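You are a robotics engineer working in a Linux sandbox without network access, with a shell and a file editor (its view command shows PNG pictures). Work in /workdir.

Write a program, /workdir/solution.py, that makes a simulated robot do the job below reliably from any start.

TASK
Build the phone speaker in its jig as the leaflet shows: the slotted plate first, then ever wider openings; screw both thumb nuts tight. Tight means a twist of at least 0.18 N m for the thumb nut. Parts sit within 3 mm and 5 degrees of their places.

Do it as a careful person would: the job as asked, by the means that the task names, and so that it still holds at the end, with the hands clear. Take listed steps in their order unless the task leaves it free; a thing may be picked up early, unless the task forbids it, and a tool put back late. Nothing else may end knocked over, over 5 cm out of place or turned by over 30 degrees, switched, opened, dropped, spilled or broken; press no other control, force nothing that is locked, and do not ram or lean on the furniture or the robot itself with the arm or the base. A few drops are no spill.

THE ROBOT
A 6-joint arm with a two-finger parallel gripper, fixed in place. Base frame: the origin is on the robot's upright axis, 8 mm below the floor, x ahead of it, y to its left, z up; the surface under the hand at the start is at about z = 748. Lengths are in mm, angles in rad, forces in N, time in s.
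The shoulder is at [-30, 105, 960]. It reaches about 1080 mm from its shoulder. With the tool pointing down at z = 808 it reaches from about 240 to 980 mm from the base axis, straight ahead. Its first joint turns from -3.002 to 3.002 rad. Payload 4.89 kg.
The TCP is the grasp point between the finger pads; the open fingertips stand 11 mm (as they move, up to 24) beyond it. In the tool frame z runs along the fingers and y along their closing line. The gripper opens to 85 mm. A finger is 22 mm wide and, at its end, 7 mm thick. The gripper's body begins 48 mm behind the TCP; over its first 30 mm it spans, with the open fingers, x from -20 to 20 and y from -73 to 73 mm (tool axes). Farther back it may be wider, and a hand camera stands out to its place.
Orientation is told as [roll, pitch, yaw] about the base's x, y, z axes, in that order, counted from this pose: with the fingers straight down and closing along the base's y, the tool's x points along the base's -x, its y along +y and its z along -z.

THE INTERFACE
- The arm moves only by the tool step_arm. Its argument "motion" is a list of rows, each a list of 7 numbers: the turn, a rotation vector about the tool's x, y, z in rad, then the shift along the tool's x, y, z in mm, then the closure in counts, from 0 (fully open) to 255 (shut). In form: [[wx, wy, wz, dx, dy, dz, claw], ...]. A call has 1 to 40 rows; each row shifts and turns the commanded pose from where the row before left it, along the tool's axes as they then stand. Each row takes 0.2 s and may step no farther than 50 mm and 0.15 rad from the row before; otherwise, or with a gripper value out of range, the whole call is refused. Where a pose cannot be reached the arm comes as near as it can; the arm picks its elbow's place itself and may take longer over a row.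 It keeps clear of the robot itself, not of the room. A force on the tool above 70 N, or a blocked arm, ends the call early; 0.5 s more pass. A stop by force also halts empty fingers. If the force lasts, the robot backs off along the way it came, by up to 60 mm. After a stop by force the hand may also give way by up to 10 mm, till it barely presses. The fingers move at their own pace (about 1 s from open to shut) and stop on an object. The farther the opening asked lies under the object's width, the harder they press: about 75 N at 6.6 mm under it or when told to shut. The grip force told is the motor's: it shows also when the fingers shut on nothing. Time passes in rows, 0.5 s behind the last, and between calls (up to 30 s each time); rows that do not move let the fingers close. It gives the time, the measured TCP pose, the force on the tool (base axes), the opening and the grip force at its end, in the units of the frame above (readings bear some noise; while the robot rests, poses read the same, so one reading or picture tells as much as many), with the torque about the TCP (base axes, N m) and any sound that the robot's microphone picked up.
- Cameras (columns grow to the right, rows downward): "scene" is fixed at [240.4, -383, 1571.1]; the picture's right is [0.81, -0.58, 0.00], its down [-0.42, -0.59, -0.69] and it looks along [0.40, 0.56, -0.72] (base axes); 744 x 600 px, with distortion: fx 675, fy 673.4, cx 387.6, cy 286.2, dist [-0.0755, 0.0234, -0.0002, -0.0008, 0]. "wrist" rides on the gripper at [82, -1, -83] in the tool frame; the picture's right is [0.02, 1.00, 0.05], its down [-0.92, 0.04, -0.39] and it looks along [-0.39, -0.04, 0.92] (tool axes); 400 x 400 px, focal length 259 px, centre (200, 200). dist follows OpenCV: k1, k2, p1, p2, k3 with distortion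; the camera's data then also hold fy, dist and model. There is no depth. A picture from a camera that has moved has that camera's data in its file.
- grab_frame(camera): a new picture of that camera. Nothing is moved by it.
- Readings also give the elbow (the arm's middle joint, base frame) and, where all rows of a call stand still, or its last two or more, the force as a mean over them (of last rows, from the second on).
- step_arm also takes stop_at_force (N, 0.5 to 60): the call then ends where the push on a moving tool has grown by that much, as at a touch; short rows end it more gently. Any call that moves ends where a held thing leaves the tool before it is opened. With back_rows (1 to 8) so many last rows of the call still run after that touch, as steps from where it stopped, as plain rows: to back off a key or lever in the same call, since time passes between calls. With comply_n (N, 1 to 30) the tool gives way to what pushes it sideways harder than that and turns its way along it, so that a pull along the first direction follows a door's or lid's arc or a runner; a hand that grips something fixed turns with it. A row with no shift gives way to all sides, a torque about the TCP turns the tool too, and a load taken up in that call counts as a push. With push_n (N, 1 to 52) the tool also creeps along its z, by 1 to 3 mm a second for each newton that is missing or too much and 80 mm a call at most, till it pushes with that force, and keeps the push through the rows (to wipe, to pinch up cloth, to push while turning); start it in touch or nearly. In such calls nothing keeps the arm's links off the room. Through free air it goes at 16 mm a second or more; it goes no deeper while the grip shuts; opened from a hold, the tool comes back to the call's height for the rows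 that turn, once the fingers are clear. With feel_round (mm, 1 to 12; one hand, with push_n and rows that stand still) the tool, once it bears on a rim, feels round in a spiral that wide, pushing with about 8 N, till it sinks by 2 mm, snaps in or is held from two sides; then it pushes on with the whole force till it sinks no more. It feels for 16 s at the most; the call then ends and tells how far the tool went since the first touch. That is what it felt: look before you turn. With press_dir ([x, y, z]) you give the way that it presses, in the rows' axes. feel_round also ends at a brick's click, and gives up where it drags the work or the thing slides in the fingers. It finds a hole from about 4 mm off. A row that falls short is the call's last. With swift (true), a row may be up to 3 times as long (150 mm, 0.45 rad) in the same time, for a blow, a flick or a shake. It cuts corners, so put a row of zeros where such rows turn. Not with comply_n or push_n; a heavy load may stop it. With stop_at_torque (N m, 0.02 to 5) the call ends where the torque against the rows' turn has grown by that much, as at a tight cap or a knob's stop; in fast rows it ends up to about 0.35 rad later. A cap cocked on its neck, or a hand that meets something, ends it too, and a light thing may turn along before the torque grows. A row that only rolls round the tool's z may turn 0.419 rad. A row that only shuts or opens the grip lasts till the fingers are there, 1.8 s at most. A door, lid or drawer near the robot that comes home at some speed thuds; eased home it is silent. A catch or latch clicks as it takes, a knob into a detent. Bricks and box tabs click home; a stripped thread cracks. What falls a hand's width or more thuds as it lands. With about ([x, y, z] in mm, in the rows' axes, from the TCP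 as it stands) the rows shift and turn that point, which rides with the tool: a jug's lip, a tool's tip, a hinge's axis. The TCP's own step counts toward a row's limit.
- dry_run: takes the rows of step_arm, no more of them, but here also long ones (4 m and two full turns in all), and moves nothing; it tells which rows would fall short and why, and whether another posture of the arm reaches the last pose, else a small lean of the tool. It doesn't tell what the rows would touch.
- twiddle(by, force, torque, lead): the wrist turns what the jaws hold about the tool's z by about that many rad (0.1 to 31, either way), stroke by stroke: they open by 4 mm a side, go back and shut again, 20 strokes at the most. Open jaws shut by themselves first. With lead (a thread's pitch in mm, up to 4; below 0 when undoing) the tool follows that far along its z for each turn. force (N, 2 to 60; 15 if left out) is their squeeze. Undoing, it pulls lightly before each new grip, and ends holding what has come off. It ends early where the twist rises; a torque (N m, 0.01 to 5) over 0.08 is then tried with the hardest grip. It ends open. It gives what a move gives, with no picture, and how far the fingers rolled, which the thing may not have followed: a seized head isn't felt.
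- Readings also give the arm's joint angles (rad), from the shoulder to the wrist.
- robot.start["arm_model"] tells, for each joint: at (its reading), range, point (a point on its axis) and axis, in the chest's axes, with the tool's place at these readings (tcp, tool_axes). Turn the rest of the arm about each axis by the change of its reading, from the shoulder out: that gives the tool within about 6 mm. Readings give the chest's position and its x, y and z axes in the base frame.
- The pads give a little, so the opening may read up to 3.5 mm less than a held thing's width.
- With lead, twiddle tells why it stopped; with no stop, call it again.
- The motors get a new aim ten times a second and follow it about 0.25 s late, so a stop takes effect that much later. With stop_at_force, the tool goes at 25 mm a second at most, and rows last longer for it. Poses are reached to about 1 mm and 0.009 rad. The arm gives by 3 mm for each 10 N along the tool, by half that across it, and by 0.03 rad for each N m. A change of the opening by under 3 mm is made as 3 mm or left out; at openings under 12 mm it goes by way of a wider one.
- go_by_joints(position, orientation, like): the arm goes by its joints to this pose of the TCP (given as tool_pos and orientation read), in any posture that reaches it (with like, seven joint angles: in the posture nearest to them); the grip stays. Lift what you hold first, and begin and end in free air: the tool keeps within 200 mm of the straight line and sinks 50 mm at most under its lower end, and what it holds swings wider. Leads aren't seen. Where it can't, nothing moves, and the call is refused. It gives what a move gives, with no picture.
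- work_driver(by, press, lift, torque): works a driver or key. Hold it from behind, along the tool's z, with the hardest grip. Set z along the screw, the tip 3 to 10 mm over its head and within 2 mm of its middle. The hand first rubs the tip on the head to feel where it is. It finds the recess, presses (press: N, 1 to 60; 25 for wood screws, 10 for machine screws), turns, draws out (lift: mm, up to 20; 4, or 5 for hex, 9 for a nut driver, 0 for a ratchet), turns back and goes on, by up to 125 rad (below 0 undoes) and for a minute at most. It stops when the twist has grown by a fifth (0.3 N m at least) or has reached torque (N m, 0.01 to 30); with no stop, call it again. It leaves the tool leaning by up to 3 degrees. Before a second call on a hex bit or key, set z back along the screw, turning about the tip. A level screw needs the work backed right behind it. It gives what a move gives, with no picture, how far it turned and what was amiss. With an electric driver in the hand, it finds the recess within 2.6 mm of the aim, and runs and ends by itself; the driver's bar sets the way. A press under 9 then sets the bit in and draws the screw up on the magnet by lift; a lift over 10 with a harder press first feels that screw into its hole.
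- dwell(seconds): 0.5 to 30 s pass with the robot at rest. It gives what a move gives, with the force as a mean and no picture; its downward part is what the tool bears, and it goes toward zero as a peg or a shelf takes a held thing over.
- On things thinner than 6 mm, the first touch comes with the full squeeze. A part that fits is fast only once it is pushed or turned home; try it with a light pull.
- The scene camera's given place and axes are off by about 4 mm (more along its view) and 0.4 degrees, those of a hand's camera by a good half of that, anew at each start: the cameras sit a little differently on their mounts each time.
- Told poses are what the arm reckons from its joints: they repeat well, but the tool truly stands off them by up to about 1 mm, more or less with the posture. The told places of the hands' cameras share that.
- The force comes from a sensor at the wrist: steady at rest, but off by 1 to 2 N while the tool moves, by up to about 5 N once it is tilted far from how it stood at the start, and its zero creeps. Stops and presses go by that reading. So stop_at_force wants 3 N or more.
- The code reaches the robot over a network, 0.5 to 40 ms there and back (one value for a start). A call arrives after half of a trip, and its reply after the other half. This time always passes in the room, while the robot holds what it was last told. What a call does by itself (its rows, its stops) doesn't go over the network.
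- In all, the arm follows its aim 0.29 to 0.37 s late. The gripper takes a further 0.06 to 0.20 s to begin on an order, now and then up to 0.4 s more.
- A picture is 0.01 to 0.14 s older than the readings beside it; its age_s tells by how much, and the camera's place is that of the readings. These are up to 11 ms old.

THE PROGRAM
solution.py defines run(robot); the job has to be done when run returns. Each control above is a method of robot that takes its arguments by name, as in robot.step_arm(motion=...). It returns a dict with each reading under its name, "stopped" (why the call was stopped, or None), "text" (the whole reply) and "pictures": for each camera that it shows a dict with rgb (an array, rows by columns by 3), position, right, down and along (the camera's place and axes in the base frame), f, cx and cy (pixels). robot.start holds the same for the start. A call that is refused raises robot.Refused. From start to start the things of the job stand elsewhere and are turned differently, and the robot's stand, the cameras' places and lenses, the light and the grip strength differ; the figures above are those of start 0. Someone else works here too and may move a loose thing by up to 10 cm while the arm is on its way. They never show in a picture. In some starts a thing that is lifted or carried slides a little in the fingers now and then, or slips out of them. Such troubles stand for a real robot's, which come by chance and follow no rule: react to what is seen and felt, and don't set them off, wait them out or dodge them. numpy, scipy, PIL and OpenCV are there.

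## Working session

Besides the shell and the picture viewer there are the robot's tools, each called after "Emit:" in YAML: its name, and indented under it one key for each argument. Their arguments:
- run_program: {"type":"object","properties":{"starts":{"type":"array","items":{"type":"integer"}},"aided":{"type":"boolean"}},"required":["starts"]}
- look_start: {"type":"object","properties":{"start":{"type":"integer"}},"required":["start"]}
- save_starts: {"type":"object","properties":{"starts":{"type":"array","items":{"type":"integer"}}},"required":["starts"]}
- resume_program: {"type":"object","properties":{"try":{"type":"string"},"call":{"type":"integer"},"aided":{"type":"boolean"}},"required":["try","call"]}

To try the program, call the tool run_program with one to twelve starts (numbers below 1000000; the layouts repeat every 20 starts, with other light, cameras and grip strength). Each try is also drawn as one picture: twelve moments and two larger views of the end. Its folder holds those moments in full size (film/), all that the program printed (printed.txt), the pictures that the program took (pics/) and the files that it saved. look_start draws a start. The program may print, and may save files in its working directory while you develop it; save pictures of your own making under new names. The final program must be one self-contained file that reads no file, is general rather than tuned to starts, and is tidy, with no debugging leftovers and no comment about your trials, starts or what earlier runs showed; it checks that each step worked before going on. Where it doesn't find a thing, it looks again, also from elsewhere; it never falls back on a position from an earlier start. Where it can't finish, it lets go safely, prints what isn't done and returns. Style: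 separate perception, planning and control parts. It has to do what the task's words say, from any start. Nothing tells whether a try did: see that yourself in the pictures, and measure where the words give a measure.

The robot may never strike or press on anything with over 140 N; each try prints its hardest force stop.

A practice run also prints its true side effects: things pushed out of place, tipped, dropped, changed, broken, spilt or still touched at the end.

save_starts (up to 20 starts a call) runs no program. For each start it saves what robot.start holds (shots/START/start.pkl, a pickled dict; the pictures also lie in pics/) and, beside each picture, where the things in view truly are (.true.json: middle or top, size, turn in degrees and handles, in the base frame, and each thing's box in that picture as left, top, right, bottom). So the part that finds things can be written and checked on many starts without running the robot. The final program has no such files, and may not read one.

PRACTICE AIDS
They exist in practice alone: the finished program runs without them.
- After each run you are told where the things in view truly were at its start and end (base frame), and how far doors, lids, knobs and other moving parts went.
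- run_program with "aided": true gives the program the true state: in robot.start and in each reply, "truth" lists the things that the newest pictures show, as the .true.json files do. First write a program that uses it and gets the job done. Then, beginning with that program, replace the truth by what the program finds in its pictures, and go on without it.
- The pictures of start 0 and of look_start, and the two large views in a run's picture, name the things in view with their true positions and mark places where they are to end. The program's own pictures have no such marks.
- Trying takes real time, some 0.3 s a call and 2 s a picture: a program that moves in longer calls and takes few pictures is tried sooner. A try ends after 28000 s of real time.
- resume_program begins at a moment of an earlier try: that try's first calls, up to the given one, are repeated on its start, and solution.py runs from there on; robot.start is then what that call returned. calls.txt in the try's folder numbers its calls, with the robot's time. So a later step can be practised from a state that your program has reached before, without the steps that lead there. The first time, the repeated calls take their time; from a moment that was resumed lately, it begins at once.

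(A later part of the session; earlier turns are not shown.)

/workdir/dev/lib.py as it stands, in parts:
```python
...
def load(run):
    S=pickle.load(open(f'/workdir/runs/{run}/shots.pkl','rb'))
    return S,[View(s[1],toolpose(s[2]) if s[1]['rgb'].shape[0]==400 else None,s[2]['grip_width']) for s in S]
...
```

```bash
cd /workdir && for f in build.sh dev/wrap.py dev/drop.py dev/x5.py dev/lib.py dev/sub.py dev/mkstate.py dev/sum.py dev/lg.sh dev/brass.py dev/lean2.py; do echo "#### $f"; cat $f; done
```

```text
#### build.sh
#!/bin/bash
cd /workdir; cat src/*.py "$@" > solution.py; python -c "import solution" && wc -l solution.py
#### dev/wrap.py


# ---- development recorder ----
import pickle as _pickle, time as _time, traceback as _tb
np.set_printoptions(precision=2, suppress=True, linewidth=200)
_LOG = []
def log(*a): _LOG.append(' '.join(str(x) for x in a))
def fp(p): return f"{p.p} rv{np.degrees(rotation_vector(rotation(-p.yaw*UP)@p.R@(np.eye(3) if p.R[2,2]>0 else np.diag([1,-1,-1.]))))[:2]} yaw {np.degrees(p.yaw):.2f}"
class _Rec:
    def __init__(s, robot):
        s._r = robot; s.start = robot.start; s.Refused = robot.Refused; s.shots = []; s.last = robot.start; s.n = 0
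    def __getattr__(s, name):
        f = getattr(s._r, name)
        def call(**kw):
            r = f(**kw); s.n += 1
            if name == 'grab_frame':
                s.shots.append((s.n, r['pictures'][kw['camera']], {k: v for k, v in s.last.items() if k != 'pictures'}, r.get('truth')))
                log(f"  #{s.n} shot {len(s.shots)-1} {kw['camera']}")
            elif name != 'dry_run':
                s.last = r
                std = ('t:', 'tool_pos', 'orientation', 'force:', 'torque:', 'grip_', 'joint', 'elbow', 'chest', 'truth')
                extra = ' | '.join(l for l in r['text'].splitlines() if not l.startswith(std))
                o = {k: (round(v, 2) if isinstance(v, float) else v) for k, v in kw.items() if k != 'motion'}
                log(f"  #{s.n} t{r['t']} {name[:4]}{len(kw.get('motion', []))} {o or ''} p{r['tool_pos']} o{r['orientation']} F{r['force']} T{r['torque']} w{r['grip_width']} g{r['grip_force']} {extra}".replace(', ', ','))
            return r
        return call
def _fmt(x):
    if isinstance(x, Part): return f"<{x.shape.name} {fp(x.pose)} s{x.support:.2f}>"
    if isinstance(x, Pose): return f"<{fp(x)}>"
    if isinstance(x, Shape): return x.name
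    if isinstance(x, Grasp): return f"<grasp {fp(x.pose)} w{x.width:.1f} o{x.opening:.1f} d{x.depth:.1f} c{x.cost:.1f}>"
    if isinstance(x, Bench): return f"<bench {fp(x.jig)} L{x.scale*160:.2f} {_fmt(x.loose)}>"
    if isinstance(x, (list, tuple)): return '[' + ' '.join(_fmt(y) for y in x) + ']'
    if isinstance(x, (float, np.floating)): return f"{x:.2f}"
    if isinstance(x, (np.ndarray, int, bool, np.bool_, str, type(None))): return str(x)
    return '.'
_STATE = {}
def _trace(owner, name, args=True):
    f = owner[name] if isinstance(owner, dict) else getattr(owner, name)
    def g(*a, **k):
        if not isinstance(owner, dict):
            log('>>', name, _fmt(a[1:]) if args else '')
            b = a[0].bench
            _STATE[_REC.n] = dict(name=name, jig=(b.jig.R, b.jig.p), scale=b.scale, stack=len(b.stack), corr=(a[0].arm.correction.R, a[0].arm.correction.p),
                                  loose=[(p.shape.name, p.pose.R, p.pose.p) for p in b.loose], shot=len(_REC.shots))
        try: r = f(*a, **k)
        except StepFailed as e:
            log('!!', name, 'FAILED', e); raise
        log('<<', name, _fmt(r), ('moved ' + str(r - a[1])) if name == 'find_stud' and r is not None else '')
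        return r
    if isinstance(owner, dict): owner[name] = g
    else: setattr(owner, name, g)
for _n in ('survey', 'find_jig', 'find_stud', 'choose_grasp', 'size_factor', 'find_nuts'): _trace(globals(), _n)
for _n in [n for n, v in vars(Builder).items() if callable(v) and n not in ('__init__', 'travel', 'look_from', 'require_hold', 'rise')]: _trace(Builder, _n)
_run = run
def run(robot):
    global _REC
    rec = _REC = _Rec(robot); t0 = _time.time()
    try:
        _run(rec)
    except BaseException:
        log(_tb.format_exc()); print(_tb.format_exc()[-300:])
    finally:
        log('real', _time.time() - t0)
        open('log.txt', 'w').write('\n'.join(_LOG) + '\n'); _pickle.dump(rec.shots, open('shots.pkl', 'wb')); _pickle.dump(_STATE, open('state.pkl', 'wb'))
#### dev/drop.py


# ---- practice only: lets each carried part go once, at a random row of its trip ----
_DROP = dict(armed=False, done={}, rng=None)
_move0 = Arm.move
def _move(self, *waypoints, step=35.0, **options):
    if not (_DROP['armed'] and len(waypoints) == 5): return _move0(self, *waypoints, step=step, **options)
    _DROP['armed'] = False
    if _DROP['rng'] is None: _DROP['rng'] = np.random.default_rng(int(abs(self.aim.p).sum() * 1000))
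    poses = [self.aim]
    for waypoint in waypoints: poses += interpolate(poses[-1], waypoint, step)
    ch = [a.inverse() @ b for a, b in zip(poses, poses[1:])]
    rows = [[*rotation_vector(c.R).tolist(), *c.p.tolist(), self.claw] for c in ch] + [[0] * 6 + [self.claw] for _ in range(3)]
    k = int(_DROP['rng'].integers(3, min(36, len(rows) - 2)))
    self.claw = self.counts(self.opening + 14)
    for r in rows[k:]: r[6] = self.claw
    self.reading = dict(self.robot.step_arm(motion=rows[:k + 3]), stopped=f'DROPPED row {k} of {len(ch)}')
    self.aim = self.pose
    return False
Arm.move = _move
def _arm_drop(name, key):
    f = getattr(Builder, name)
    def g(self, held, *a):
        k = (held.shape.name, a)
        _DROP['done'][k] = _DROP['done'].get(k, 0) + 1
        _DROP['armed'] = _DROP['done'][k] <= DROPS[key]
        return f(self, held, *a)
    setattr(Builder, name, g)
_arm_drop('lower_onto_studs', 0); _arm_drop('start_thread', 1)
DROPS = [1, 1]
#### dev/x5.py
def run(robot):
    arm = Arm(robot); B = Builder(arm, survey(arm))
    for shape in PLATES[len(B.bench.stack):]: B.add_plate(shape)
#### dev/lib.py
import glob,pickle,json,time,sys
for f in sorted(glob.glob('/workdir/src/*.py')): exec(compile(open(f).read(),f,'exec'))
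np.set_printoptions(precision=2,suppress=True,linewidth=170)
def toolpose(r): return Pose(Rotation.from_euler('xyz',r['orientation']).as_matrix()@FINGERS_DOWN,np.array(r['tool_pos'],float))
def load(run):
    S=pickle.load(open(f'/workdir/runs/{run}/shots.pkl','rb'))
    return S,[View(s[1],toolpose(s[2]) if s[1]['rgb'].shape[0]==400 else None,s[2]['grip_width']) for s in S]
def draw(view,parts,k=2,gain=1.3,mask=True):
    im=cv2.resize(np.clip(view.image[:,:,::-1]*gain,0,255).astype('uint8'),None,fx=k,fy=k,interpolation=cv2.INTER_CUBIC)
    if mask:
        cs,_=cv2.findContours(cv2.resize(view.clear,None,fx=k,fy=k,interpolation=0),cv2.RETR_LIST,cv2.CHAIN_APPROX_SIMPLE); cv2.drawContours(im,cs,-1,(255,0,0),1)
    for p in parts:
        for u in (view.project(p.place(p.shape.points))+.5)*k-.5: cv2.circle(im,(int(round(u[0])),int(round(u[1]))),1 if k>1.5 else 0,(0,255,0),-1)
    return im
def sheet(ims,n,name='a'):
    ims=list(ims)
    while len(ims)%n: ims.append(ims[0]*0)
    cv2.imwrite(f'/workdir/dev/{name}.png',np.vstack([np.hstack(ims[i:i+n]) for i in range(0,len(ims),n)]))
BY={s.name:s for s in PLATES+[NUT]}
def states(run):
    st=pickle.load(open(f'/workdir/runs/{run}/state.pkl','rb')); return st
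def bench_of(s): return Bench(Pose(*s['jig']),s['scale'],[Part(BY[n],Pose(R,p),s['scale']) for n,R,p in s['loose'] if n in BY],PLATES[:s['stack']])
def loadc(run):
    S,V=load(run); st=states(run); c=Pose(*list(st.values())[-1]['corr'])
    for v in V:
        if v.tool is not None: v.camera=v.told@c
    return S,V,st
def state_at(st,n): return st[max(k for k in st if k<=n)]
def crop(v,p,mm,n=200,gain=1.4,marks=()):
    c=v.project(np.array(p,float)); r=mm*v.focal[0]/np.linalg.norm(v.camera.p-p); k=n/2/r
    M=np.array([[k,0,n/2-c[0]*k],[0,k,n/2-c[1]*k]])
    im=cv2.warpAffine(np.clip(v.image[:,:,::-1]*gain,0,255).astype('uint8'),M,(n,n),flags=cv2.INTER_CUBIC)
    for u in (v.project(np.array(marks))-c)*k+n/2 if len(marks) else []: cv2.circle(im,(int(round(u[0])),int(round(u[1]))),1,(0,255,0),-1)
    return im
#### dev/sub.py
def sub(f,a,b):
    f='/workdir/src/'+[x for x in __import__('os').listdir('/workdir/src') if x.startswith(f)][0]
    s=open(f).read(); assert s.count(a)==1,(f,a,s.count(a)); open(f,'w').write(s.replace(a,b))
#### dev/mkstate.py
import sys,pickle
st=pickle.load(open(f'/workdir/runs/{sys.argv[1]}/state.pkl','rb'))[int(sys.argv[2])]
P=lambda R,p: f"Pose(np.array({R.tolist()}),np.array({p.tolist()}))"
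open('/workdir/dev/state_gen.py','w').write(f'''

def survey(arm):
    arm.correction = {P(*st['corr'])}
    by = {{s.name: s for s in PLATES + [NUT]}}
    return Bench({P(*st['jig'])}, {st['scale']}, [{', '.join(f"Part(by[{n!r}], {P(R,p)}, {st['scale']})" for n,R,p in st['loose'])}], PLATES[:{st['stack']}])
''')
print(st['name'],st['stack'],[n for n,_,_ in st['loose']])
#### dev/sum.py
import sys,re,glob
for d in sys.argv[1:]:
    L=open(d+'/log.txt').read().splitlines(); out=[]; cur=None; n='0'; ref=None; shot=0
    print('==',d[5:],L[-1][:9],end=' ')
    for i,l in enumerate(L):
        m=re.match(r'  #(\d+)',l)
        if m: n=m.group(1)
        if ' shot ' in l: shot=l.split()[2]
        z=re.search(r' p\[[^]]*,([\d.]+)\]',l); T=re.search(r' T\[[^]]*,([-\d.]+)\]',l)
        if l.startswith('>> add_'): out.append('|'+l[7:].replace('plate','').replace('horn ','').replace(' ','').replace('slotted','0').replace('[','').replace(']',''))
        if l.startswith('>> '): cur=l.split()[1]
        if l.startswith('RAMP'): break
        if l.startswith('<< find_stud'):
            v=[abs(float(x)) for x in re.findall(r'-?\d+\.\d*',l.split('moved')[-1])]
            if not v or max(v)>2: out.append('stud'+str(v[:2]))
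        if l.startswith('<< pick') or l.startswith('<< look_at_held'):
            v=[float(x) for x in re.findall(r'-?\d+\.\d*',l[l.index('['):])]
            if not l.startswith('<< pick') and (max(abs(a-b) for a,b in zip(v[:3],ref))>2 or abs(v[4])>2 or v[-1]<.7): out.append('h(%.1f %.1f %.1f p%.1f s%.2f)#%s'%(v[0]-ref[0],v[1]-ref[1],v[2]-ref[2],v[4],v[-1],n))
            ref=v
        if "'stop_at_force': 6" in l and 'left the' not in l:
            if 'stopped' in l: out.append('PECK')
        elif cur=='start_thread' and ("'stop_at_force': 4" in l or 'push_n' in l) and 'left the' not in l:
            if 'z0' not in globals() or z0 is None: z0=float(z.group(1))
            else: out.append(('r' if 'push_n' in l else '')+'%.1f'%(float(z.group(1))-z0))
        elif 'push_n' in l: out.append('~'+('T' if 'torque grew' in l else 'STOP' if 'stopped' in l else ''))
        elif 'stopped' in l and '#' in l and cur: out.append('stop#'+n+(' LEFT' if 'left the tool' in l else '')+(' LIMIT' if 'limit' in l else ''))
        if l.startswith('>> start_thread'): z0=None
        if l.startswith('<< tighten'): out.append('T='+re.search(r' T\[[^]]*,([-\d.]+)\]',L[i-2]).group(1))
        if l.startswith('!!') and not L[i-1].startswith('!!'): out.append('['+' '.join(l.replace('FAILED ','').replace('the ','').split()[1:])[:30].replace('lower_onto_studs ','')+f' s{shot} l{i}]')
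        if l.startswith('<< is_seated False'): out.append('NOT-SEATED')
        if 'sound' in l or 'heard' in l: out.append('SOUND:'+[x for x in l.split('|') if 'sound' in x or 'heard' in x][0][-40:])
    print(' '.join(out).replace('~ ','~'))
#### dev/lg.sh
#!/bin/bash
# compact log: lg.sh run from to
sed -n "${2:-1},${3:-9999}p" /workdir/runs/$1/log.txt | sed -E "s/the force on the tool changed by as much as was asked/FORCE/; s/; the commanded pose.*//; s/mean force/mF/; s/'//g; s/stop_at_//g; s/ +/ /g; s/, size: [^]]*\]//g; s/, box: [^]]*\]//g; s/name: //g" | cut -c1-${4:-260}
#### dev/brass.py
exec(open('/workdir/dev/lib.py').read())
S,V,st=loadc('012_start111'); b=bench_of(list(st.values())[0]); R=[]
for rc in np.arange(6.5,9.6,.25):
  for hc in np.arange(2,5.1,.5):
    sh=Shape('n',14.,circle_edge((0,0),5.5,12)[:,:2],circle_edge((0,0),NUT_RADIUS,40),circle_edge((0,0),rc,24),hollow(circle_edge((0,0),3.3,20)))
    sh.points[sh.section==0,2]=-hc; sh.walls[:]=0
    p=fit_part([V[84],V[85]],Part(sh,Pose(p=np.array([625.4,-261,b.board_height+14*b.scale])),b.scale),(3,1.5,.8),SLIDING)
    e=np.mean([np.minimum(abs(match_edges(v,p,.8).offset),1).mean() for v in (V[84],V[85])]); R.append((round(e,3),round(p.support,2),rc,hc))
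print(np.array(sorted(R)[:4]))
def spots(view, centre, radius, scale):
    places=level_grid(centre,radius,2.0); px=view.project(places); c=view.colours(px)
    y=np.log((np.minimum(c[...,0],c[...,1])+8)/(c[...,2]+8))
    inner=ndimage.median_filter(y,9); ring=np.hypot(*np.mgrid[-13:14,-13:14]).round()==13
    outer=ndimage.percentile_filter(y,85,footprint=ring)
    s=(inner-outer)*ndimage.binary_erosion(view.shows(px),iterations=5)
    s=cv2.GaussianBlur(s,(0,0),1.5)
    i=np.argwhere((s==ndimage.maximum_filter(s,15))&(s>0.02)); i=i[np.argsort(-s[tuple(i.T)])[:6]]
    return [(places[r,c_],s[r,c_]) for r,c_ in i]
for run in sorted(glob.glob('runs/01[24]_*')):
    run=run[5:]; S,V,st=loadc(run); b=bench_of(list(st.values())[0]); N=[p.pose.p for p in b.loose if p.shape is NUT]; pos=[];neg=[(0,0)]
    for v in V[2:6]:
        for p,s in spots(v,b.place([0,60,0]),450,b.scale):
            if min(np.linalg.norm((p-n)[:2]) for n in N)<20: pos.append(s)
            elif b.jig.local(p)[1]<235: neg.append((round(float(s),2),tuple(b.jig.local(p)[:2].round().tolist())))
    print(run[-3:],len(N),np.array(pos),'neg',max(neg))
#### dev/lean2.py
exec(open('/workdir/dev/lib.py').read())
ims=[]
for run,k0,c in (('014_start112',24,[669,-248,778]),('014_start117',50,[661,40,842]),('014_start119',35,[681,136,777])):
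    S,V,st=loadc(run); b=bench_of(state_at(st,S[k0][0])); sh=PLATES[len(b.stack)]; c=np.array(c,float); print(run,end=' ')
    for k in range(k0,k0+9):
        v=V[k]; near=v.cast(v.camera.apply([0,-.25,1]),b.board_height)
        if abs(near-c).max()>200: continue
        f=[p for p in find_plates(v,leaning_poses(v,near,260.,b.scale),b.scale,PLATES[len(b.stack):],needed=0.3) if np.linalg.norm(p.pose.p-c)<30]
        p=max(f,key=lambda p:p.support,default=None)
        print(k,'-' if p is None else '%s s%.2f e%.0f t%.0f v%.0f'%(p.shape is sh,p.support,np.linalg.norm(p.place([0,0,-4.5])-c),np.degrees(p.pose.tilt),np.degrees(np.arccos(unit(v.camera.p-c)@p.pose.R[:,2]))),end=' | ')
        if k==k0: ims.append(crop(v,c,100,330,1.2,marks=p.place(p.shape.points[::2]) if p else ()))
    print()
sheet(ims,3)
```

View /workdir/start0/pics/000_scene.png

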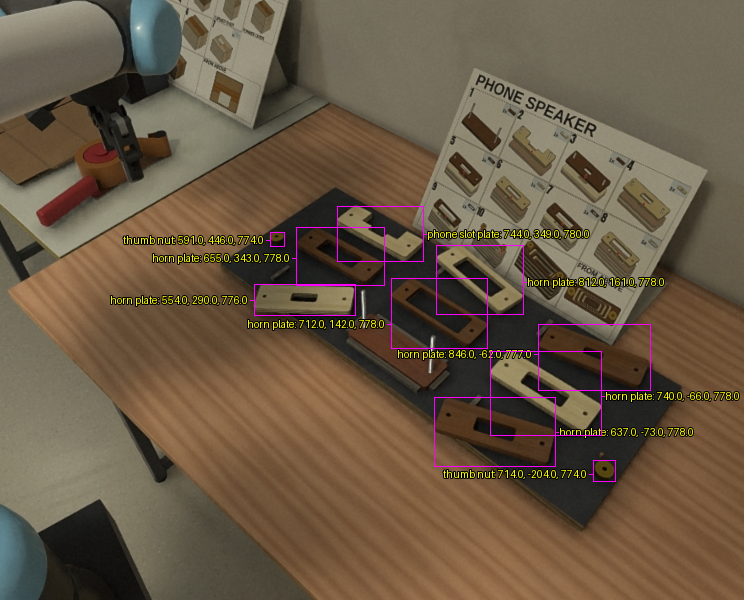

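```bash
cd /workdir && python dev/sum.py runs/012_* runs/011_* | cut -c1-900; cat dev/tq.py; ls runs/012_start111; cat runs/012_start111/printed.txt | head
```

```text
== 012_start102 real 336. |0 |1 [refit horn plate 1 is no longe s15 l84] |2 |3 |4 stop#139 [pick something is in fingers'  s38 l260] stop#150 [pick something is in fingers'  s43 l284] stop#165 [pick fingers did not close on  s50 l315] [search horn plate 4 was not fo s60 l340]
== 012_start104 real 1226 |0 |1 |2 |3 |4 |5 PECK PECK PECK PECK PECK |6 |7 |nut1 -2.0 r-2.9 ~~~~~~T T=0.32 |nut-1 [refit thumb nut is no longer w s69 l562] stop#336 [pick something is in fingers'  s74 l592] -2.0 r-3.0 ~~~~~~T T=0.29
== 012_start105 real 1538 |0 |1 |2 |3 |4 |5 |6 |7 |nut1 -1.0 r-2.4 ~~~~~~~T ~T T=0.46 |nut-1 [refit thumb nut is no longer w s64 l557] -0.8 r-1.8 ~~~~~~~T ~T T=0.52
== 012_start106 real 1804 |0 |1 |2 |3 NOT-SEATED |4 |5 |6 |7 |nut1 -1.1 r-2.2 ~~~~~~~T ~T T=0.84 |nut-1 stop#339 [pick something is in fingers'  s71 l588] -0.8 -0.7 -0.5 0.5 -0.6 0.2 -0.7 0.2 -0.6 0.3 -0.8 0.2 [start_thread nut did not find  s76 l675] stop#408 -0.9 r-1.8 ~~~~~~~T ~T T=0.93
== 012_start108 real 1510 |0 |1 |2 |3 |4 stop#122 LEFT [stopped in ro s34 l235] NOT-SEATED |5 |6 |7 |nut1 -0.7 -0.7 -0.4 -0.8 r-1.8 ~~~~~~~T T=0.23 |nut-1 -0.9 r-1.9 ~~~~~~~T T=0.27
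== 012_start109 real 1341 |0 |1 |2 |3 |4 |5 |6 |7 |nut1 -1.4 r-2.2 ~~~~~~T T=0.29 |nut-1 stop#280 -1.5 r-2.4 ~~~~~~T T=0.27
== 012_start110 real 1354 |0 |1 |2 |3 |4 |5 |6 |7 |nut1 -1.8 r-2.8 ~~~~~~T T=0.27 |nut-1 -1.9 r-2.9 ~~~~~~T T=0.34
== 012_start111 real 1821 |0 |1 PECK |2 |3 |4 |5 |6 |7 |nut1 stop#233 LEFT SOUND:0.07,-0.04,0.01] w17.3 g0.1 heard: thud  [start_thread stopped in row 8: s60 l442] stop#247 LEFT SOUND:[-0.03,0.02,0.0] w16.9 g0.1 heard: thud  [start_thread stopped in row 11 s64 l475] -2.2 r-3.2 ~~~~~T T=0.3 |nut-1 1.8 2.0 1.9 2.2 2.4 2.3 2.6 2.5 2.1 2.2 2.4 2.6 [start_thread nut did not find  s76 l665] stop#388 stud[0.2, 5.0] stud[1.4, 2.3] [refit thumb nut is no longer w s85 l716] [refit thumb nut is no longer w s90 l744] 0.0 -0.2 -0.1 0.1 0.0 -0.1 -0.1 0.2 0.0 -0.1 -0.3 0.0 [start_thread nut did not find  s95 l827] stop#482 0.0 0.0 0.0 0.1 0.1 -0.2 0.0 -0.1 -0.1 -0.1 0.0 -0.2 [start_thread nut did not find  s100 l913] stop#546 [refit thumb nut is no longer w s105 l946] [refit thumb nut is no longer w s110 l974]
== 011_start100 real 639. stop#15 stop#18 ~stop#50 stop#80 LEFT
import sys,re
for d in sys.argv[1:]:
    L=open(d+'/log.txt').read().splitlines(); o=[]; on=False
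    for i,l in enumerate(L):
        if l.startswith('RAMP'): o.append('\n   '+l[:250]); continue
        if l.startswith('>> tighten'): on=True; o.append('\n   ')
        if l.startswith('<< tighten') or l.startswith('!! tighten'): on=False
        if on and l.startswith('  #') and ' T[' in l:
            T=re.search(r' T\[[^]]*,([-\d.]+)\]',l).group(1); g=float(re.search(r' g([\d.]+)',l).group(1))
            if 'push_n' in l: o.append('~'+T+('!' if 'grew' in l else ''))
            elif g>5 and ('step2' in l or 'step3' in l): o.append(T.replace('0.','.'))
    print(d[5:],*o)
calls.txt
film
film.png
log.txt
pics
printed.txt
shots.pkl
solution.py
state.pkl
   builder.add_nut(side)
    ~~~~~~~~~~~~~~~^^^^^^
  File "solution.py", line 1242, in g
    try: r = f(*a, **k)
             ~^^^^^^^^^
  File "solution.py", line 1174, in add_nut
    raise StepFailed("a thumb nut could not be screwed on")
<run_path>.StepFailed: a thumb nut could not be screwed on
```

```bash
cd /workdir && n=$(grep -n ">> add_nut" runs/012_start106/log.txt | head -1 | cut -d: -f1); dev/lg.sh 012_start106 $n $((n+75)) 200
```

```text
>> add_nut [1]
>> nut_is_on [1]
 #233 t325.4 step12 p[472.3,-6.7,899.3] o[0.002,0.002,2.447] F[0.1,0.2,0.4] T[-0.02,0.03,0.02] w85.3 g0.1 
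 #234 shot 63 wrist
<< nut_is_on False 
>> measure_stud [1 2.45]
 #235 t327.1 step5 p[472.7,-6.6,889.3] o[0.002,0.002,2.447] F[-0.1,-0.2,0.3] T[0.02,-0.02,0.02] w85.3 g0.0 
 #236 shot 64 wrist
<< find_stud [533.08 -54.65 844.24] moved [-0.2 0.3 0. ]
<< measure_stud None 
>> search [thumb nut [533.28 -54.95 844.24]]
<< search <thumb nut [ 543.68 -327.26 769.1 ] rv[-0. 0.] yaw -0.00 s0.98> 
>> pick [<thumb nut [ 543.68 -327.26 769.1 ] rv[-0. 0.] yaw -0.00 s0.98>]
<< choose_grasp <grasp [ 543.68 -327.26 769.1 ] rv[ 0. -0.] yaw 180.00 w25.0 o37.0 d10.8 c0.0> 
 #237 t332.5 step23 p[575.7,-317.4,908.8] o[0.002,0.0,0.002] F[-0.1,0.0,0.0] T[-0.01,0.01,0.01] w37.7 g0.1 mF: [-0.12,-0.12,0.01]
 #238 shot 65 wrist
>> refit [[.] <thumb nut [ 543.68 -327.26 769.1 ] rv[-0. 0.] yaw -0.00 s0.98>]
<< refit <thumb nut [ 543.71 -328.99 765.15] rv[-0. 0.] yaw 0.00 s1.00> 
<< choose_grasp <grasp [ 543.71 -328.99 765.15] rv[ 0. -0.] yaw -180.00 w25.0 o37.0 d10.8 c0.0> 
 #239 t334.6 step7 p[544.4,-328.7,819.3] o[0.004,0.0,0.003] F[-0.3,0.1,0.0] T[-0.04,-0.04,0.02] w37.7 g0.1 
 #240 shot 66 wrist
>> refit [[. .] <thumb nut [ 543.71 -328.99 765.15] rv[-0. 0.] yaw 0.00 s1.00>]
<< refit <thumb nut [ 543.83 -328.74 765.15] rv[-0. -0.] yaw 0.00 s0.97> 
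 #241 t337.1 step9 {force: 5} p[544.6,-328.6,779.3] o[0.002,0.0,0.003] F[-0.3,-0.2,0.3] T[0.03,-0.02,0.01] w37.7 g0.1 
 #242 t338.0 step1 p[544.6,-328.5,780.4] o[0.002,0.0,0.003] F[0.1,-0.2,0.2] T[0.02,0.03,0.02] w37.7 g0.0 
 #243 t338.8 step1 p[544.5,-328.7,779.5] o[0.002,0.0,0.003] F[-0.2,-0.2,0.2] T[0.01,-0.01,0.02] w37.7 g0.1 
 #244 t340.9 step1 p[544.1,-328.0,779.9] o[0.002,0.002,0.0] F[-0.7,2.7,0.8] T[0.09,0.0,0.06] w24.1 g46.1 mF: [-0.4,2.39,0.91]
<< pick <thumb nut [ 0.24 0. 14.75] rv[-0.11 0.11] yaw 180.00 s0.97> 
>> start_thread [<thumb nut [ 0.24 0. 14.75] rv[-0.11 0.11] yaw 180.00 s0.97> 1]
 #245 t346.7 step26 p[533.8,-54.3,885.7] o[-0.002,0.0,2.449] F[-0.2,0.1,-0.2] T[-0.03,-0.03,0.03] w24.1 g45.8 
 #246 t347.5 step1 p[530.2,-57.6,875.5] o[-0.002,0.0,2.447] F[0.2,0.3,-0.3] T[-0.05,0.05,0.03] w24.1 g46.0 
 #247 t350.2 step15 {force: 4} p[530.5,-57.6,872.6] o[-0.002,0.0,2.447] F[0.2,0.3,0.6] T[-0.05,0.02,0.03] w24.1 g46.2 stopped in row 10: FORCE
 #248 t351.0 step1 p[530.6,-57.5,875.2] o[-0.002,0.0,2.447] F[-0.2,0.1,-0.4] T[-0.02,0.0,0.01] w24.1 g45.6 
 #249 t351.8 step1 p[533.1,-54.5,875.1] o[0.0,0.0,2.447] F[-0.1,-0.2,-0.5] T[0.01,0.0,0.01] w24.1 g45.9 
 #250 t354.5 step15 {force: 4} p[533.2,-54.7,871.5] o[0.0,0.0,2.447] F[0.5,-0.2,0.3] T[-0.01,0.08,0.01] w24.1 g45.1 stopped in row 10: FORCE
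 #251 t360.9 step29 {push_n: 4,torque: 0.15} p[533.1,-54.6,870.4] o[0.002,-0.003,3.032] F[-0.1,0.7,3.3] T[-0.02,0.03,0.02] w24.1 g44.7 
 #252 t361.9 step1 p[533.0,-54.7,868.3] o[0.002,-0.003,3.03] F[-0.4,0.1,0.2] T[-0.02,-0.05,0.02] w34.0 g0.1 mF: [-0.28,0.14,0.9]
<< start_thread None 
>> nut_is_on [1]
 #253 t370.6 step40 p[479.6,-13.9,897.9] o[-0.004,0.002,1.67] F[0.1,0.1,0.0] T[-0.02,0.02,0.02] w34.0 g0.1 
 #254 t372.8 step8 p[471.3,-7.1,896.7] o[-0.004,0.002,2.447] F[0.1,0.1,-0.3] T[-0.01,0.03,0.01] w34.0 g0.1 
 #255 shot 67 wrist
<< nut_is_on True 
>> tighten [1]
 #256 t374.9 step7 p[533.9,-54.9,886.8] o[-0.004,0.002,2.447] F[-0.1,0.1,0.3] T[-0.04,0.0,0.02] w34.0 g0.1 
 #257 t376.4 step4 {force: 5} p[533.8,-55.0,868.8] o[-0.004,0.002,2.447] F[0.1,0.3,0.4] T[-0.05,0.03,0.02] w34.0 g0.0 
 #258 t377.2 step1 p[533.8,-55.0,868.9] o[-0.004,0.002,2.447] F[0.1,0.3,0.3] T[-0.06,0.02,0.02] w34.0 g0.2 mF: [0.01,0.27,0.22]
 #259 t378.0 step1 p[533.9,-54.9,869.6] o[-0.004,0.002,2.445] F[-0.2,0.0,-0.3] T[-0.02,-0.02,0.01] w34.0 g0.1 
 #260 t379.5 step1 p[534.1,-55.0,869.9] o[0.005,0.0,2.445] F[-0.1,-1.0,0.8] T[0.0,-0.07,0.01] w25.2 g49.2 mF: [0.0,-0.32,0.49]
 #261 t383.5 step17 {push_n: 4,torque: 0.12} p[534.1,-54.7,868.7] o[0.004,0.0,3.033] F[-0.7,0.1,5.7] T[-0.04,-0.01,0.04] w25.2 g48.1 
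 #262 t384.9 step1 p[534.0,-54.7,868.7] o[0.004,0.0,3.032] F[0.1,0.2,-0.2] T[-0.04,0.03,0.02] w34.7 g0.0 mF: [-0.09,0.1,0.1]
 #263 t393.6 step40 p[533.3,-54.6,867.5] o[0.0,0.002,1.936] F[0.0,0.2,0.0] T[-0.03,0.01,0.0] w34.7 g0.1 
 #264 t395.0 step4 p[533.3,-54.5,867.5] o[0.0,0.0,2.456] F[-0.1,-0.2,-0.3] T[0.01,-0.01,0.02] w34.7 g0.1 
 #265 t395.9 step1 p[533.7,-55.3,868.6] o[0.0,0.0,2.454] F[-0.3,0.4,-0.1] T[-0.08,-0.03,0.01] w34.7 g0.1 
 #266 t397.3 step1 p[533.7,-55.2,868.7] o[0.0,0.0,2.445] F[-0.2,0.5,-0.2] T[-0.04,-0.05,0.02] w25.5 g49.5 mF: [-0.11,0.51,-0.09]
 #267 t401.3 step17 {push_n: 4,torque: 0.12} p[534.5,-55.2,867.7] o[0.0,0.0,3.033] F[-0.4,0.4,3.2] T[-0.05,0.01,0.04] w25.5 g49.3 
 #268 t402.4 step1 p[534.5,-55.0,866.1] o[0.0,0.0,3.033] F[-0.3,0.0,0.4] T[-0.01,-0.03,0.01] w35.4 g0.1 mF: [-0.17,0.08,0.85]
 #269 t411.0 step40 p[534.3,-54.5,866.5] o[0.0,-0.002,1.934] F[-0.2,-0.2,0.1] T[0.03,-0.03,0.01] w35.4 g0.0 
 #270 t412.4 step4 p[534.3,-54.4,866.5] o[0.0,-0.002,2.454] F[-0.1,0.0,-0.3] T[-0.01,0.0,0.01] w35.4 g0.2 
 #271 t413.3 step1 p[533.3,-54.9,867.5] o[0.0,-0.002,2.452] F[-0.6,-0.1,-0.3] T[0.01,-0.07,0.01] w35.4 g0.1 
 #272 t415.3 step1 p[533.4,-54.9,867.5] o[0.0,-0.002,2.443] F[-0.4,-0.2,-0.4] T[0.02,-0.07,0.01] w24.8 g58.8 mF: [-0.4,-0.02,-0.15]
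 #273 t419.8 step17 {push_n: 4,torque: 0.12} p[533.6,-55.1,866.7] o[0.0,-0.002,3.032] F[-0.5,0.1,3.2] T[-0.02,-0.01,0.03] w24.8 g58.6 
 #274 t421.0 step1 p[533.5,-55.1,865.8] o[0.0,-0.002,3.039] F[-0.4,-0.2,-0.3] T[0.01,-0.06,0.03] w35.4 g0.0 mF: [-0.16,0.05,0.74]
 #275 t429.6 step40 p[534.0,-54.9,865.6] o[-0.007,-0.002,1.934] F[0.0,0.0,-0.3] T[-0.01,0.02,0.02] w35.4 g0.1 
 #276 t431.1 step4 p[533.9,-54.7,865.5] o[-0.005,0.004,2.455] F[-0.6,0.0,-0.1] T[-0.01,-0.06,0.01] w35.4 g0.1 
 #277 t431.9 step1 p[534.0,-54.5,866.3] o[0.002,0.001,2.445] F[-0.3,0.0,-0.2] T[-0.01,-0.03,0.02] w35.4 g0.1 
 #278 t432.7 step1 p[532.9,-55.3,867.4] o[0.002,0.001,2.445] F[0.1,-0.1,-0.1] T[0.02,0.03,0.01] w35.4 g0.1 
 #279 t433.6 step1 p[533.8,-54.6,867.5] o[0.002,0.001,2.445] F[-0.3,-0.4,0.0] T[0.05,-0.02,0.0] w35.4 g0.1 
 #280 t435.6 step1 p[533.8,-54.6,867.6] o[0.003,0.002,2.454] F[-0.4,-0.1,-0.4] T[0.01,-0.03,0.0] w24.1 g58.1 mF: [-0.24,-0.22,-0.08]
 #281 t440.1 step17 {push_n: 4,torque: 0.12} p[533.8,-54.7,866.5] o[0.002,0.002,3.028] F[-0.8,0.6,2.7] T[-0.04,0.02,0.04] w24.1 g57.6 
 #282 t441.1 step1 p[533.7,-54.7,865.4] o[0.002,0.002,3.028] F[-0.1,0.1,-0.1] T[-0.03,0.01,0.03] w34.7 g0.0 mF: [-0.18,0.14,0.42]
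 #283 t449.7 step40 p[534.1,-54.9,865.6] o[0.002,-0.007,1.936] F[-0.5,0.1,-0.2] T[-0.01,-0.05,0.01] w34.7 g0.1 
 #284 t451.2 step4 p[534.0,-54.7,865.7] o[-0.004,0.002,2.459] F[-0.3,-0.2,0.0] T[0.03,-0.03,0.01] w34.7 g0.1 
 #285 t452.8 step1 p[534.0,-54.7,865.8] o[-0.004,0.002,2.459] F[0.0,0.1,0.1] T[0.01,-0.01,0.01] w25.2 g49.7 mF: [-0.06,0.05,-0.04]
 #286 t456.8 step17 {push_n: 4,torque: 0.12} p[534.1,-54.9,864.9] o[-0.003,0.002,3.027] F[-0.6,0.0,3.3] T[0.01,-0.01,0.03] w25.2 g49.3 
 #287 t458.1 step1 p[534.4,-54.8,863.7] o[-0.003,0.002,3.028] F[-0.4,-0.2,0.3] T[0.01,-0.06,0.02] w35.4 g0.1 mF: [-0.17,-0.04,1.12]
```

```bash
cd /workdir && ls shots/5 shots/5/pics; python - <<'E'
import json,glob,collections
c=collections.Counter()
for f in glob.glob('shots/*/pics/*scene.true.json'):
    d=json.load(open(f))
    L=d if isinstance(d,list) else d.get('things',d)
    for t in L: c[t['name']]+=1
print(c)
print(open(glob.glob('shots/5/pics/*scene.true.json')[0]).read()[:600])
E
python - <<'E'
import cv2,numpy as np,glob
ims=[cv2.resize(cv2.imread(glob.glob(f'/workdir/shots/{k}/pics/*scene.png')[0]),(300,242),interpolation=cv2.INTER_AREA) for k in range(20,40)]
cv2.imwrite('/workdir/dev/a.png',np.vstack([np.hstack(ims[i:i+5]) for i in range(0,20,5)]))
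E
```

```text
shots/5:
pics
start.pkl

shots/5/pics:
000_scene.json
000_scene.png
000_scene.true.json
000_wrist.json
000_wrist.png
000_wrist.true.json
Counter({'horn plate': 420, 'thumb nut': 119, 'phone slot plate': 60, 'speaker back': 42, 'grey project board': 34, 'speaker leaflet': 7, 'red tape gun': 1})
{"time_s": 0.0, "things": [{"name": "phone slot plate", "centre": [763.0, 136.0, 773.0], "size": [152.0, 53.0, 11.0], "yaw": 152.0, "tilt": 0, "foot_top_z": [768.0, 779.0], "box": [426, 388, 535, 472]}, {"name": "horn plate", "centre": [846.0, 184.0, 772.0], "size": [152.0, 53.0, 9.0], "yaw": 137.0, "tilt": 0, "foot_top_z": [768.0, 776.0], "box": [487, 362, 586, 453]}, {"name": "horn plate", "centre": [473.0, 416.0, 772.0], "size": [152.0, 53.0, 9.0], "yaw": -56.0, "tilt": 0, "foot_top_z": [768.0, 776.0], "box": [282, 231, 345, 303]}, {"name": "horn plate", "centre": [735.0, 359.0, 772.0], "si
```

View /workdir/dev/a.png

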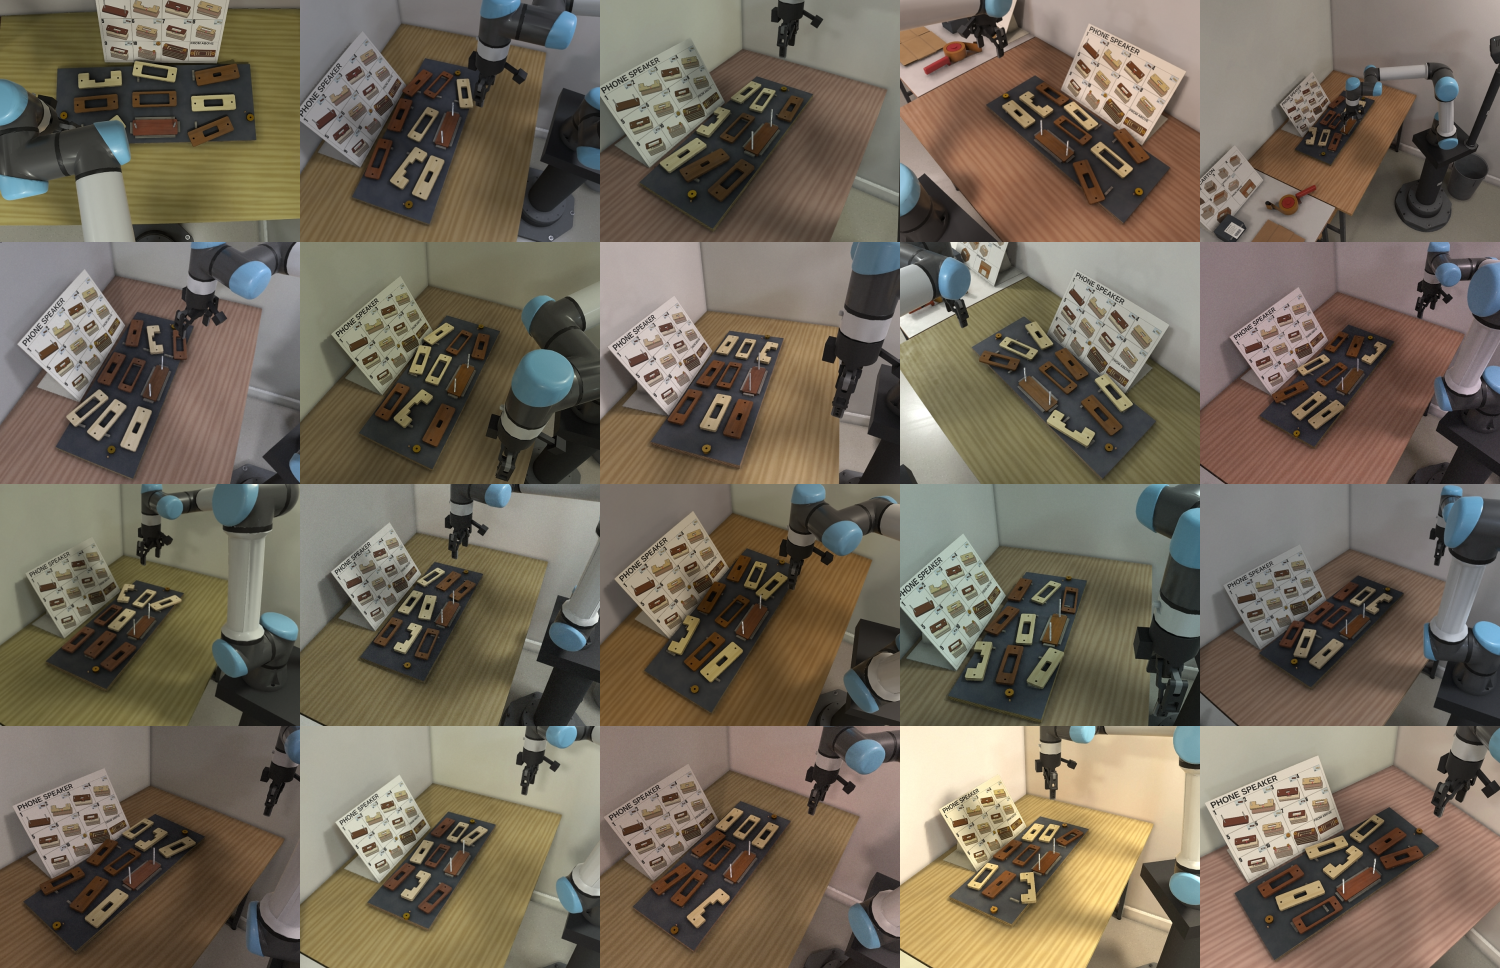

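```bash
cd /workdir && python dev/tq.py runs/012_start10[4-9] runs/012_start11* runs/013_* | cut -c1-330
```

```text
012_start104 
    ~0.03 ~0.04 ~0.03 ~0.06 ~0.04 ~-0.14! .18 .23 .32 
    ~0.02 ~0.03 ~0.04 ~0.03 ~0.05 ~-0.13! .25 .29 
   RAMP
012_start105 
    ~0.03 ~0.02 ~0.02 ~0.02 ~0.02 ~0.01 ~-0.09! ~-0.08! .1 .09 .1 .1 .09 .09 .11 .12 .13 .13 .12 .12 .13 .11 .12 .14 .13 .14 .15 .14 .13 .15 .46 
    ~0.02 ~0.01 ~0.02 ~0.01 ~0.01 ~0.02 ~-0.08! .07 .1 .08 .09 .09 .11 ~-0.08! .1 .09 .11 .09 .12 .14 .1 .13 .12 .13 .13 .14 .12 .13 .52 
   RAMP
012_start106 
    ~0.04 ~0.04 ~0.03 ~0.04 ~0.03 ~0.04 ~-0.1! .13 .11 .13 .12 .14 .15 .13 .15 .16 .14 .17 .16 .15 .19 ~-0.15! .18 .19 .19 .19 .18 .19 .21 .21 .22 .23 .84 
    ~0.03 ~0.03 ~0.04 ~0.04 ~0.04 ~0.04 ~-0.04! .09 .07 .07 .08 .11 .1 .08 .08 .09 .11 .13 .12 .11 .11 .11 .12 .11 .13 .15 .15 .16 ~-0.12! .16 .16 .15 .21 .19 .21 .93 
   RAMP
012_start108 
    ~-0.02 ~-0.03 ~-0.03 ~-0.03 ~-0.03 ~-0.02 ~-0.24! .23 
    ~-0.02 ~-0.02 ~-0.03 ~-0.03 ~-0.02 ~-0.04 ~-0.24! .27 
   RAMP
012_start109 
    ~0.02 ~0.02 ~0.01 ~0.0 ~0.0 ~-0.08! .14 .2 .23 .29 
    ~0.01 ~0.01 ~0.01 ~0.01 ~0.01 ~-0.15! .12 .15 .18 .27 
   RAMP
012_start110 
    ~0.02 ~0.02 ~0.02 ~0.01 ~0.01 ~-0.11! .2 .1 .01 .14 .22 .27 
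    ~0.03 ~0.01 ~0.04 ~0.02 ~0.02 ~-0.13! .24 .19 .34 
   RAMP
012_start111 
    ~0.02 ~0.02 ~0.02 ~0.03 ~-0.17! .23 .3
013_start104 
    ~0.04 ~0.03 ~0.02 ~0.02 ~0.01 ~-0.09! .12 .18 .19 .65
013_start105 
    ~0.02 ~0.02 ~0.01 ~0.01 ~0.01 ~0.02 ~-0.15! .17 .34
```

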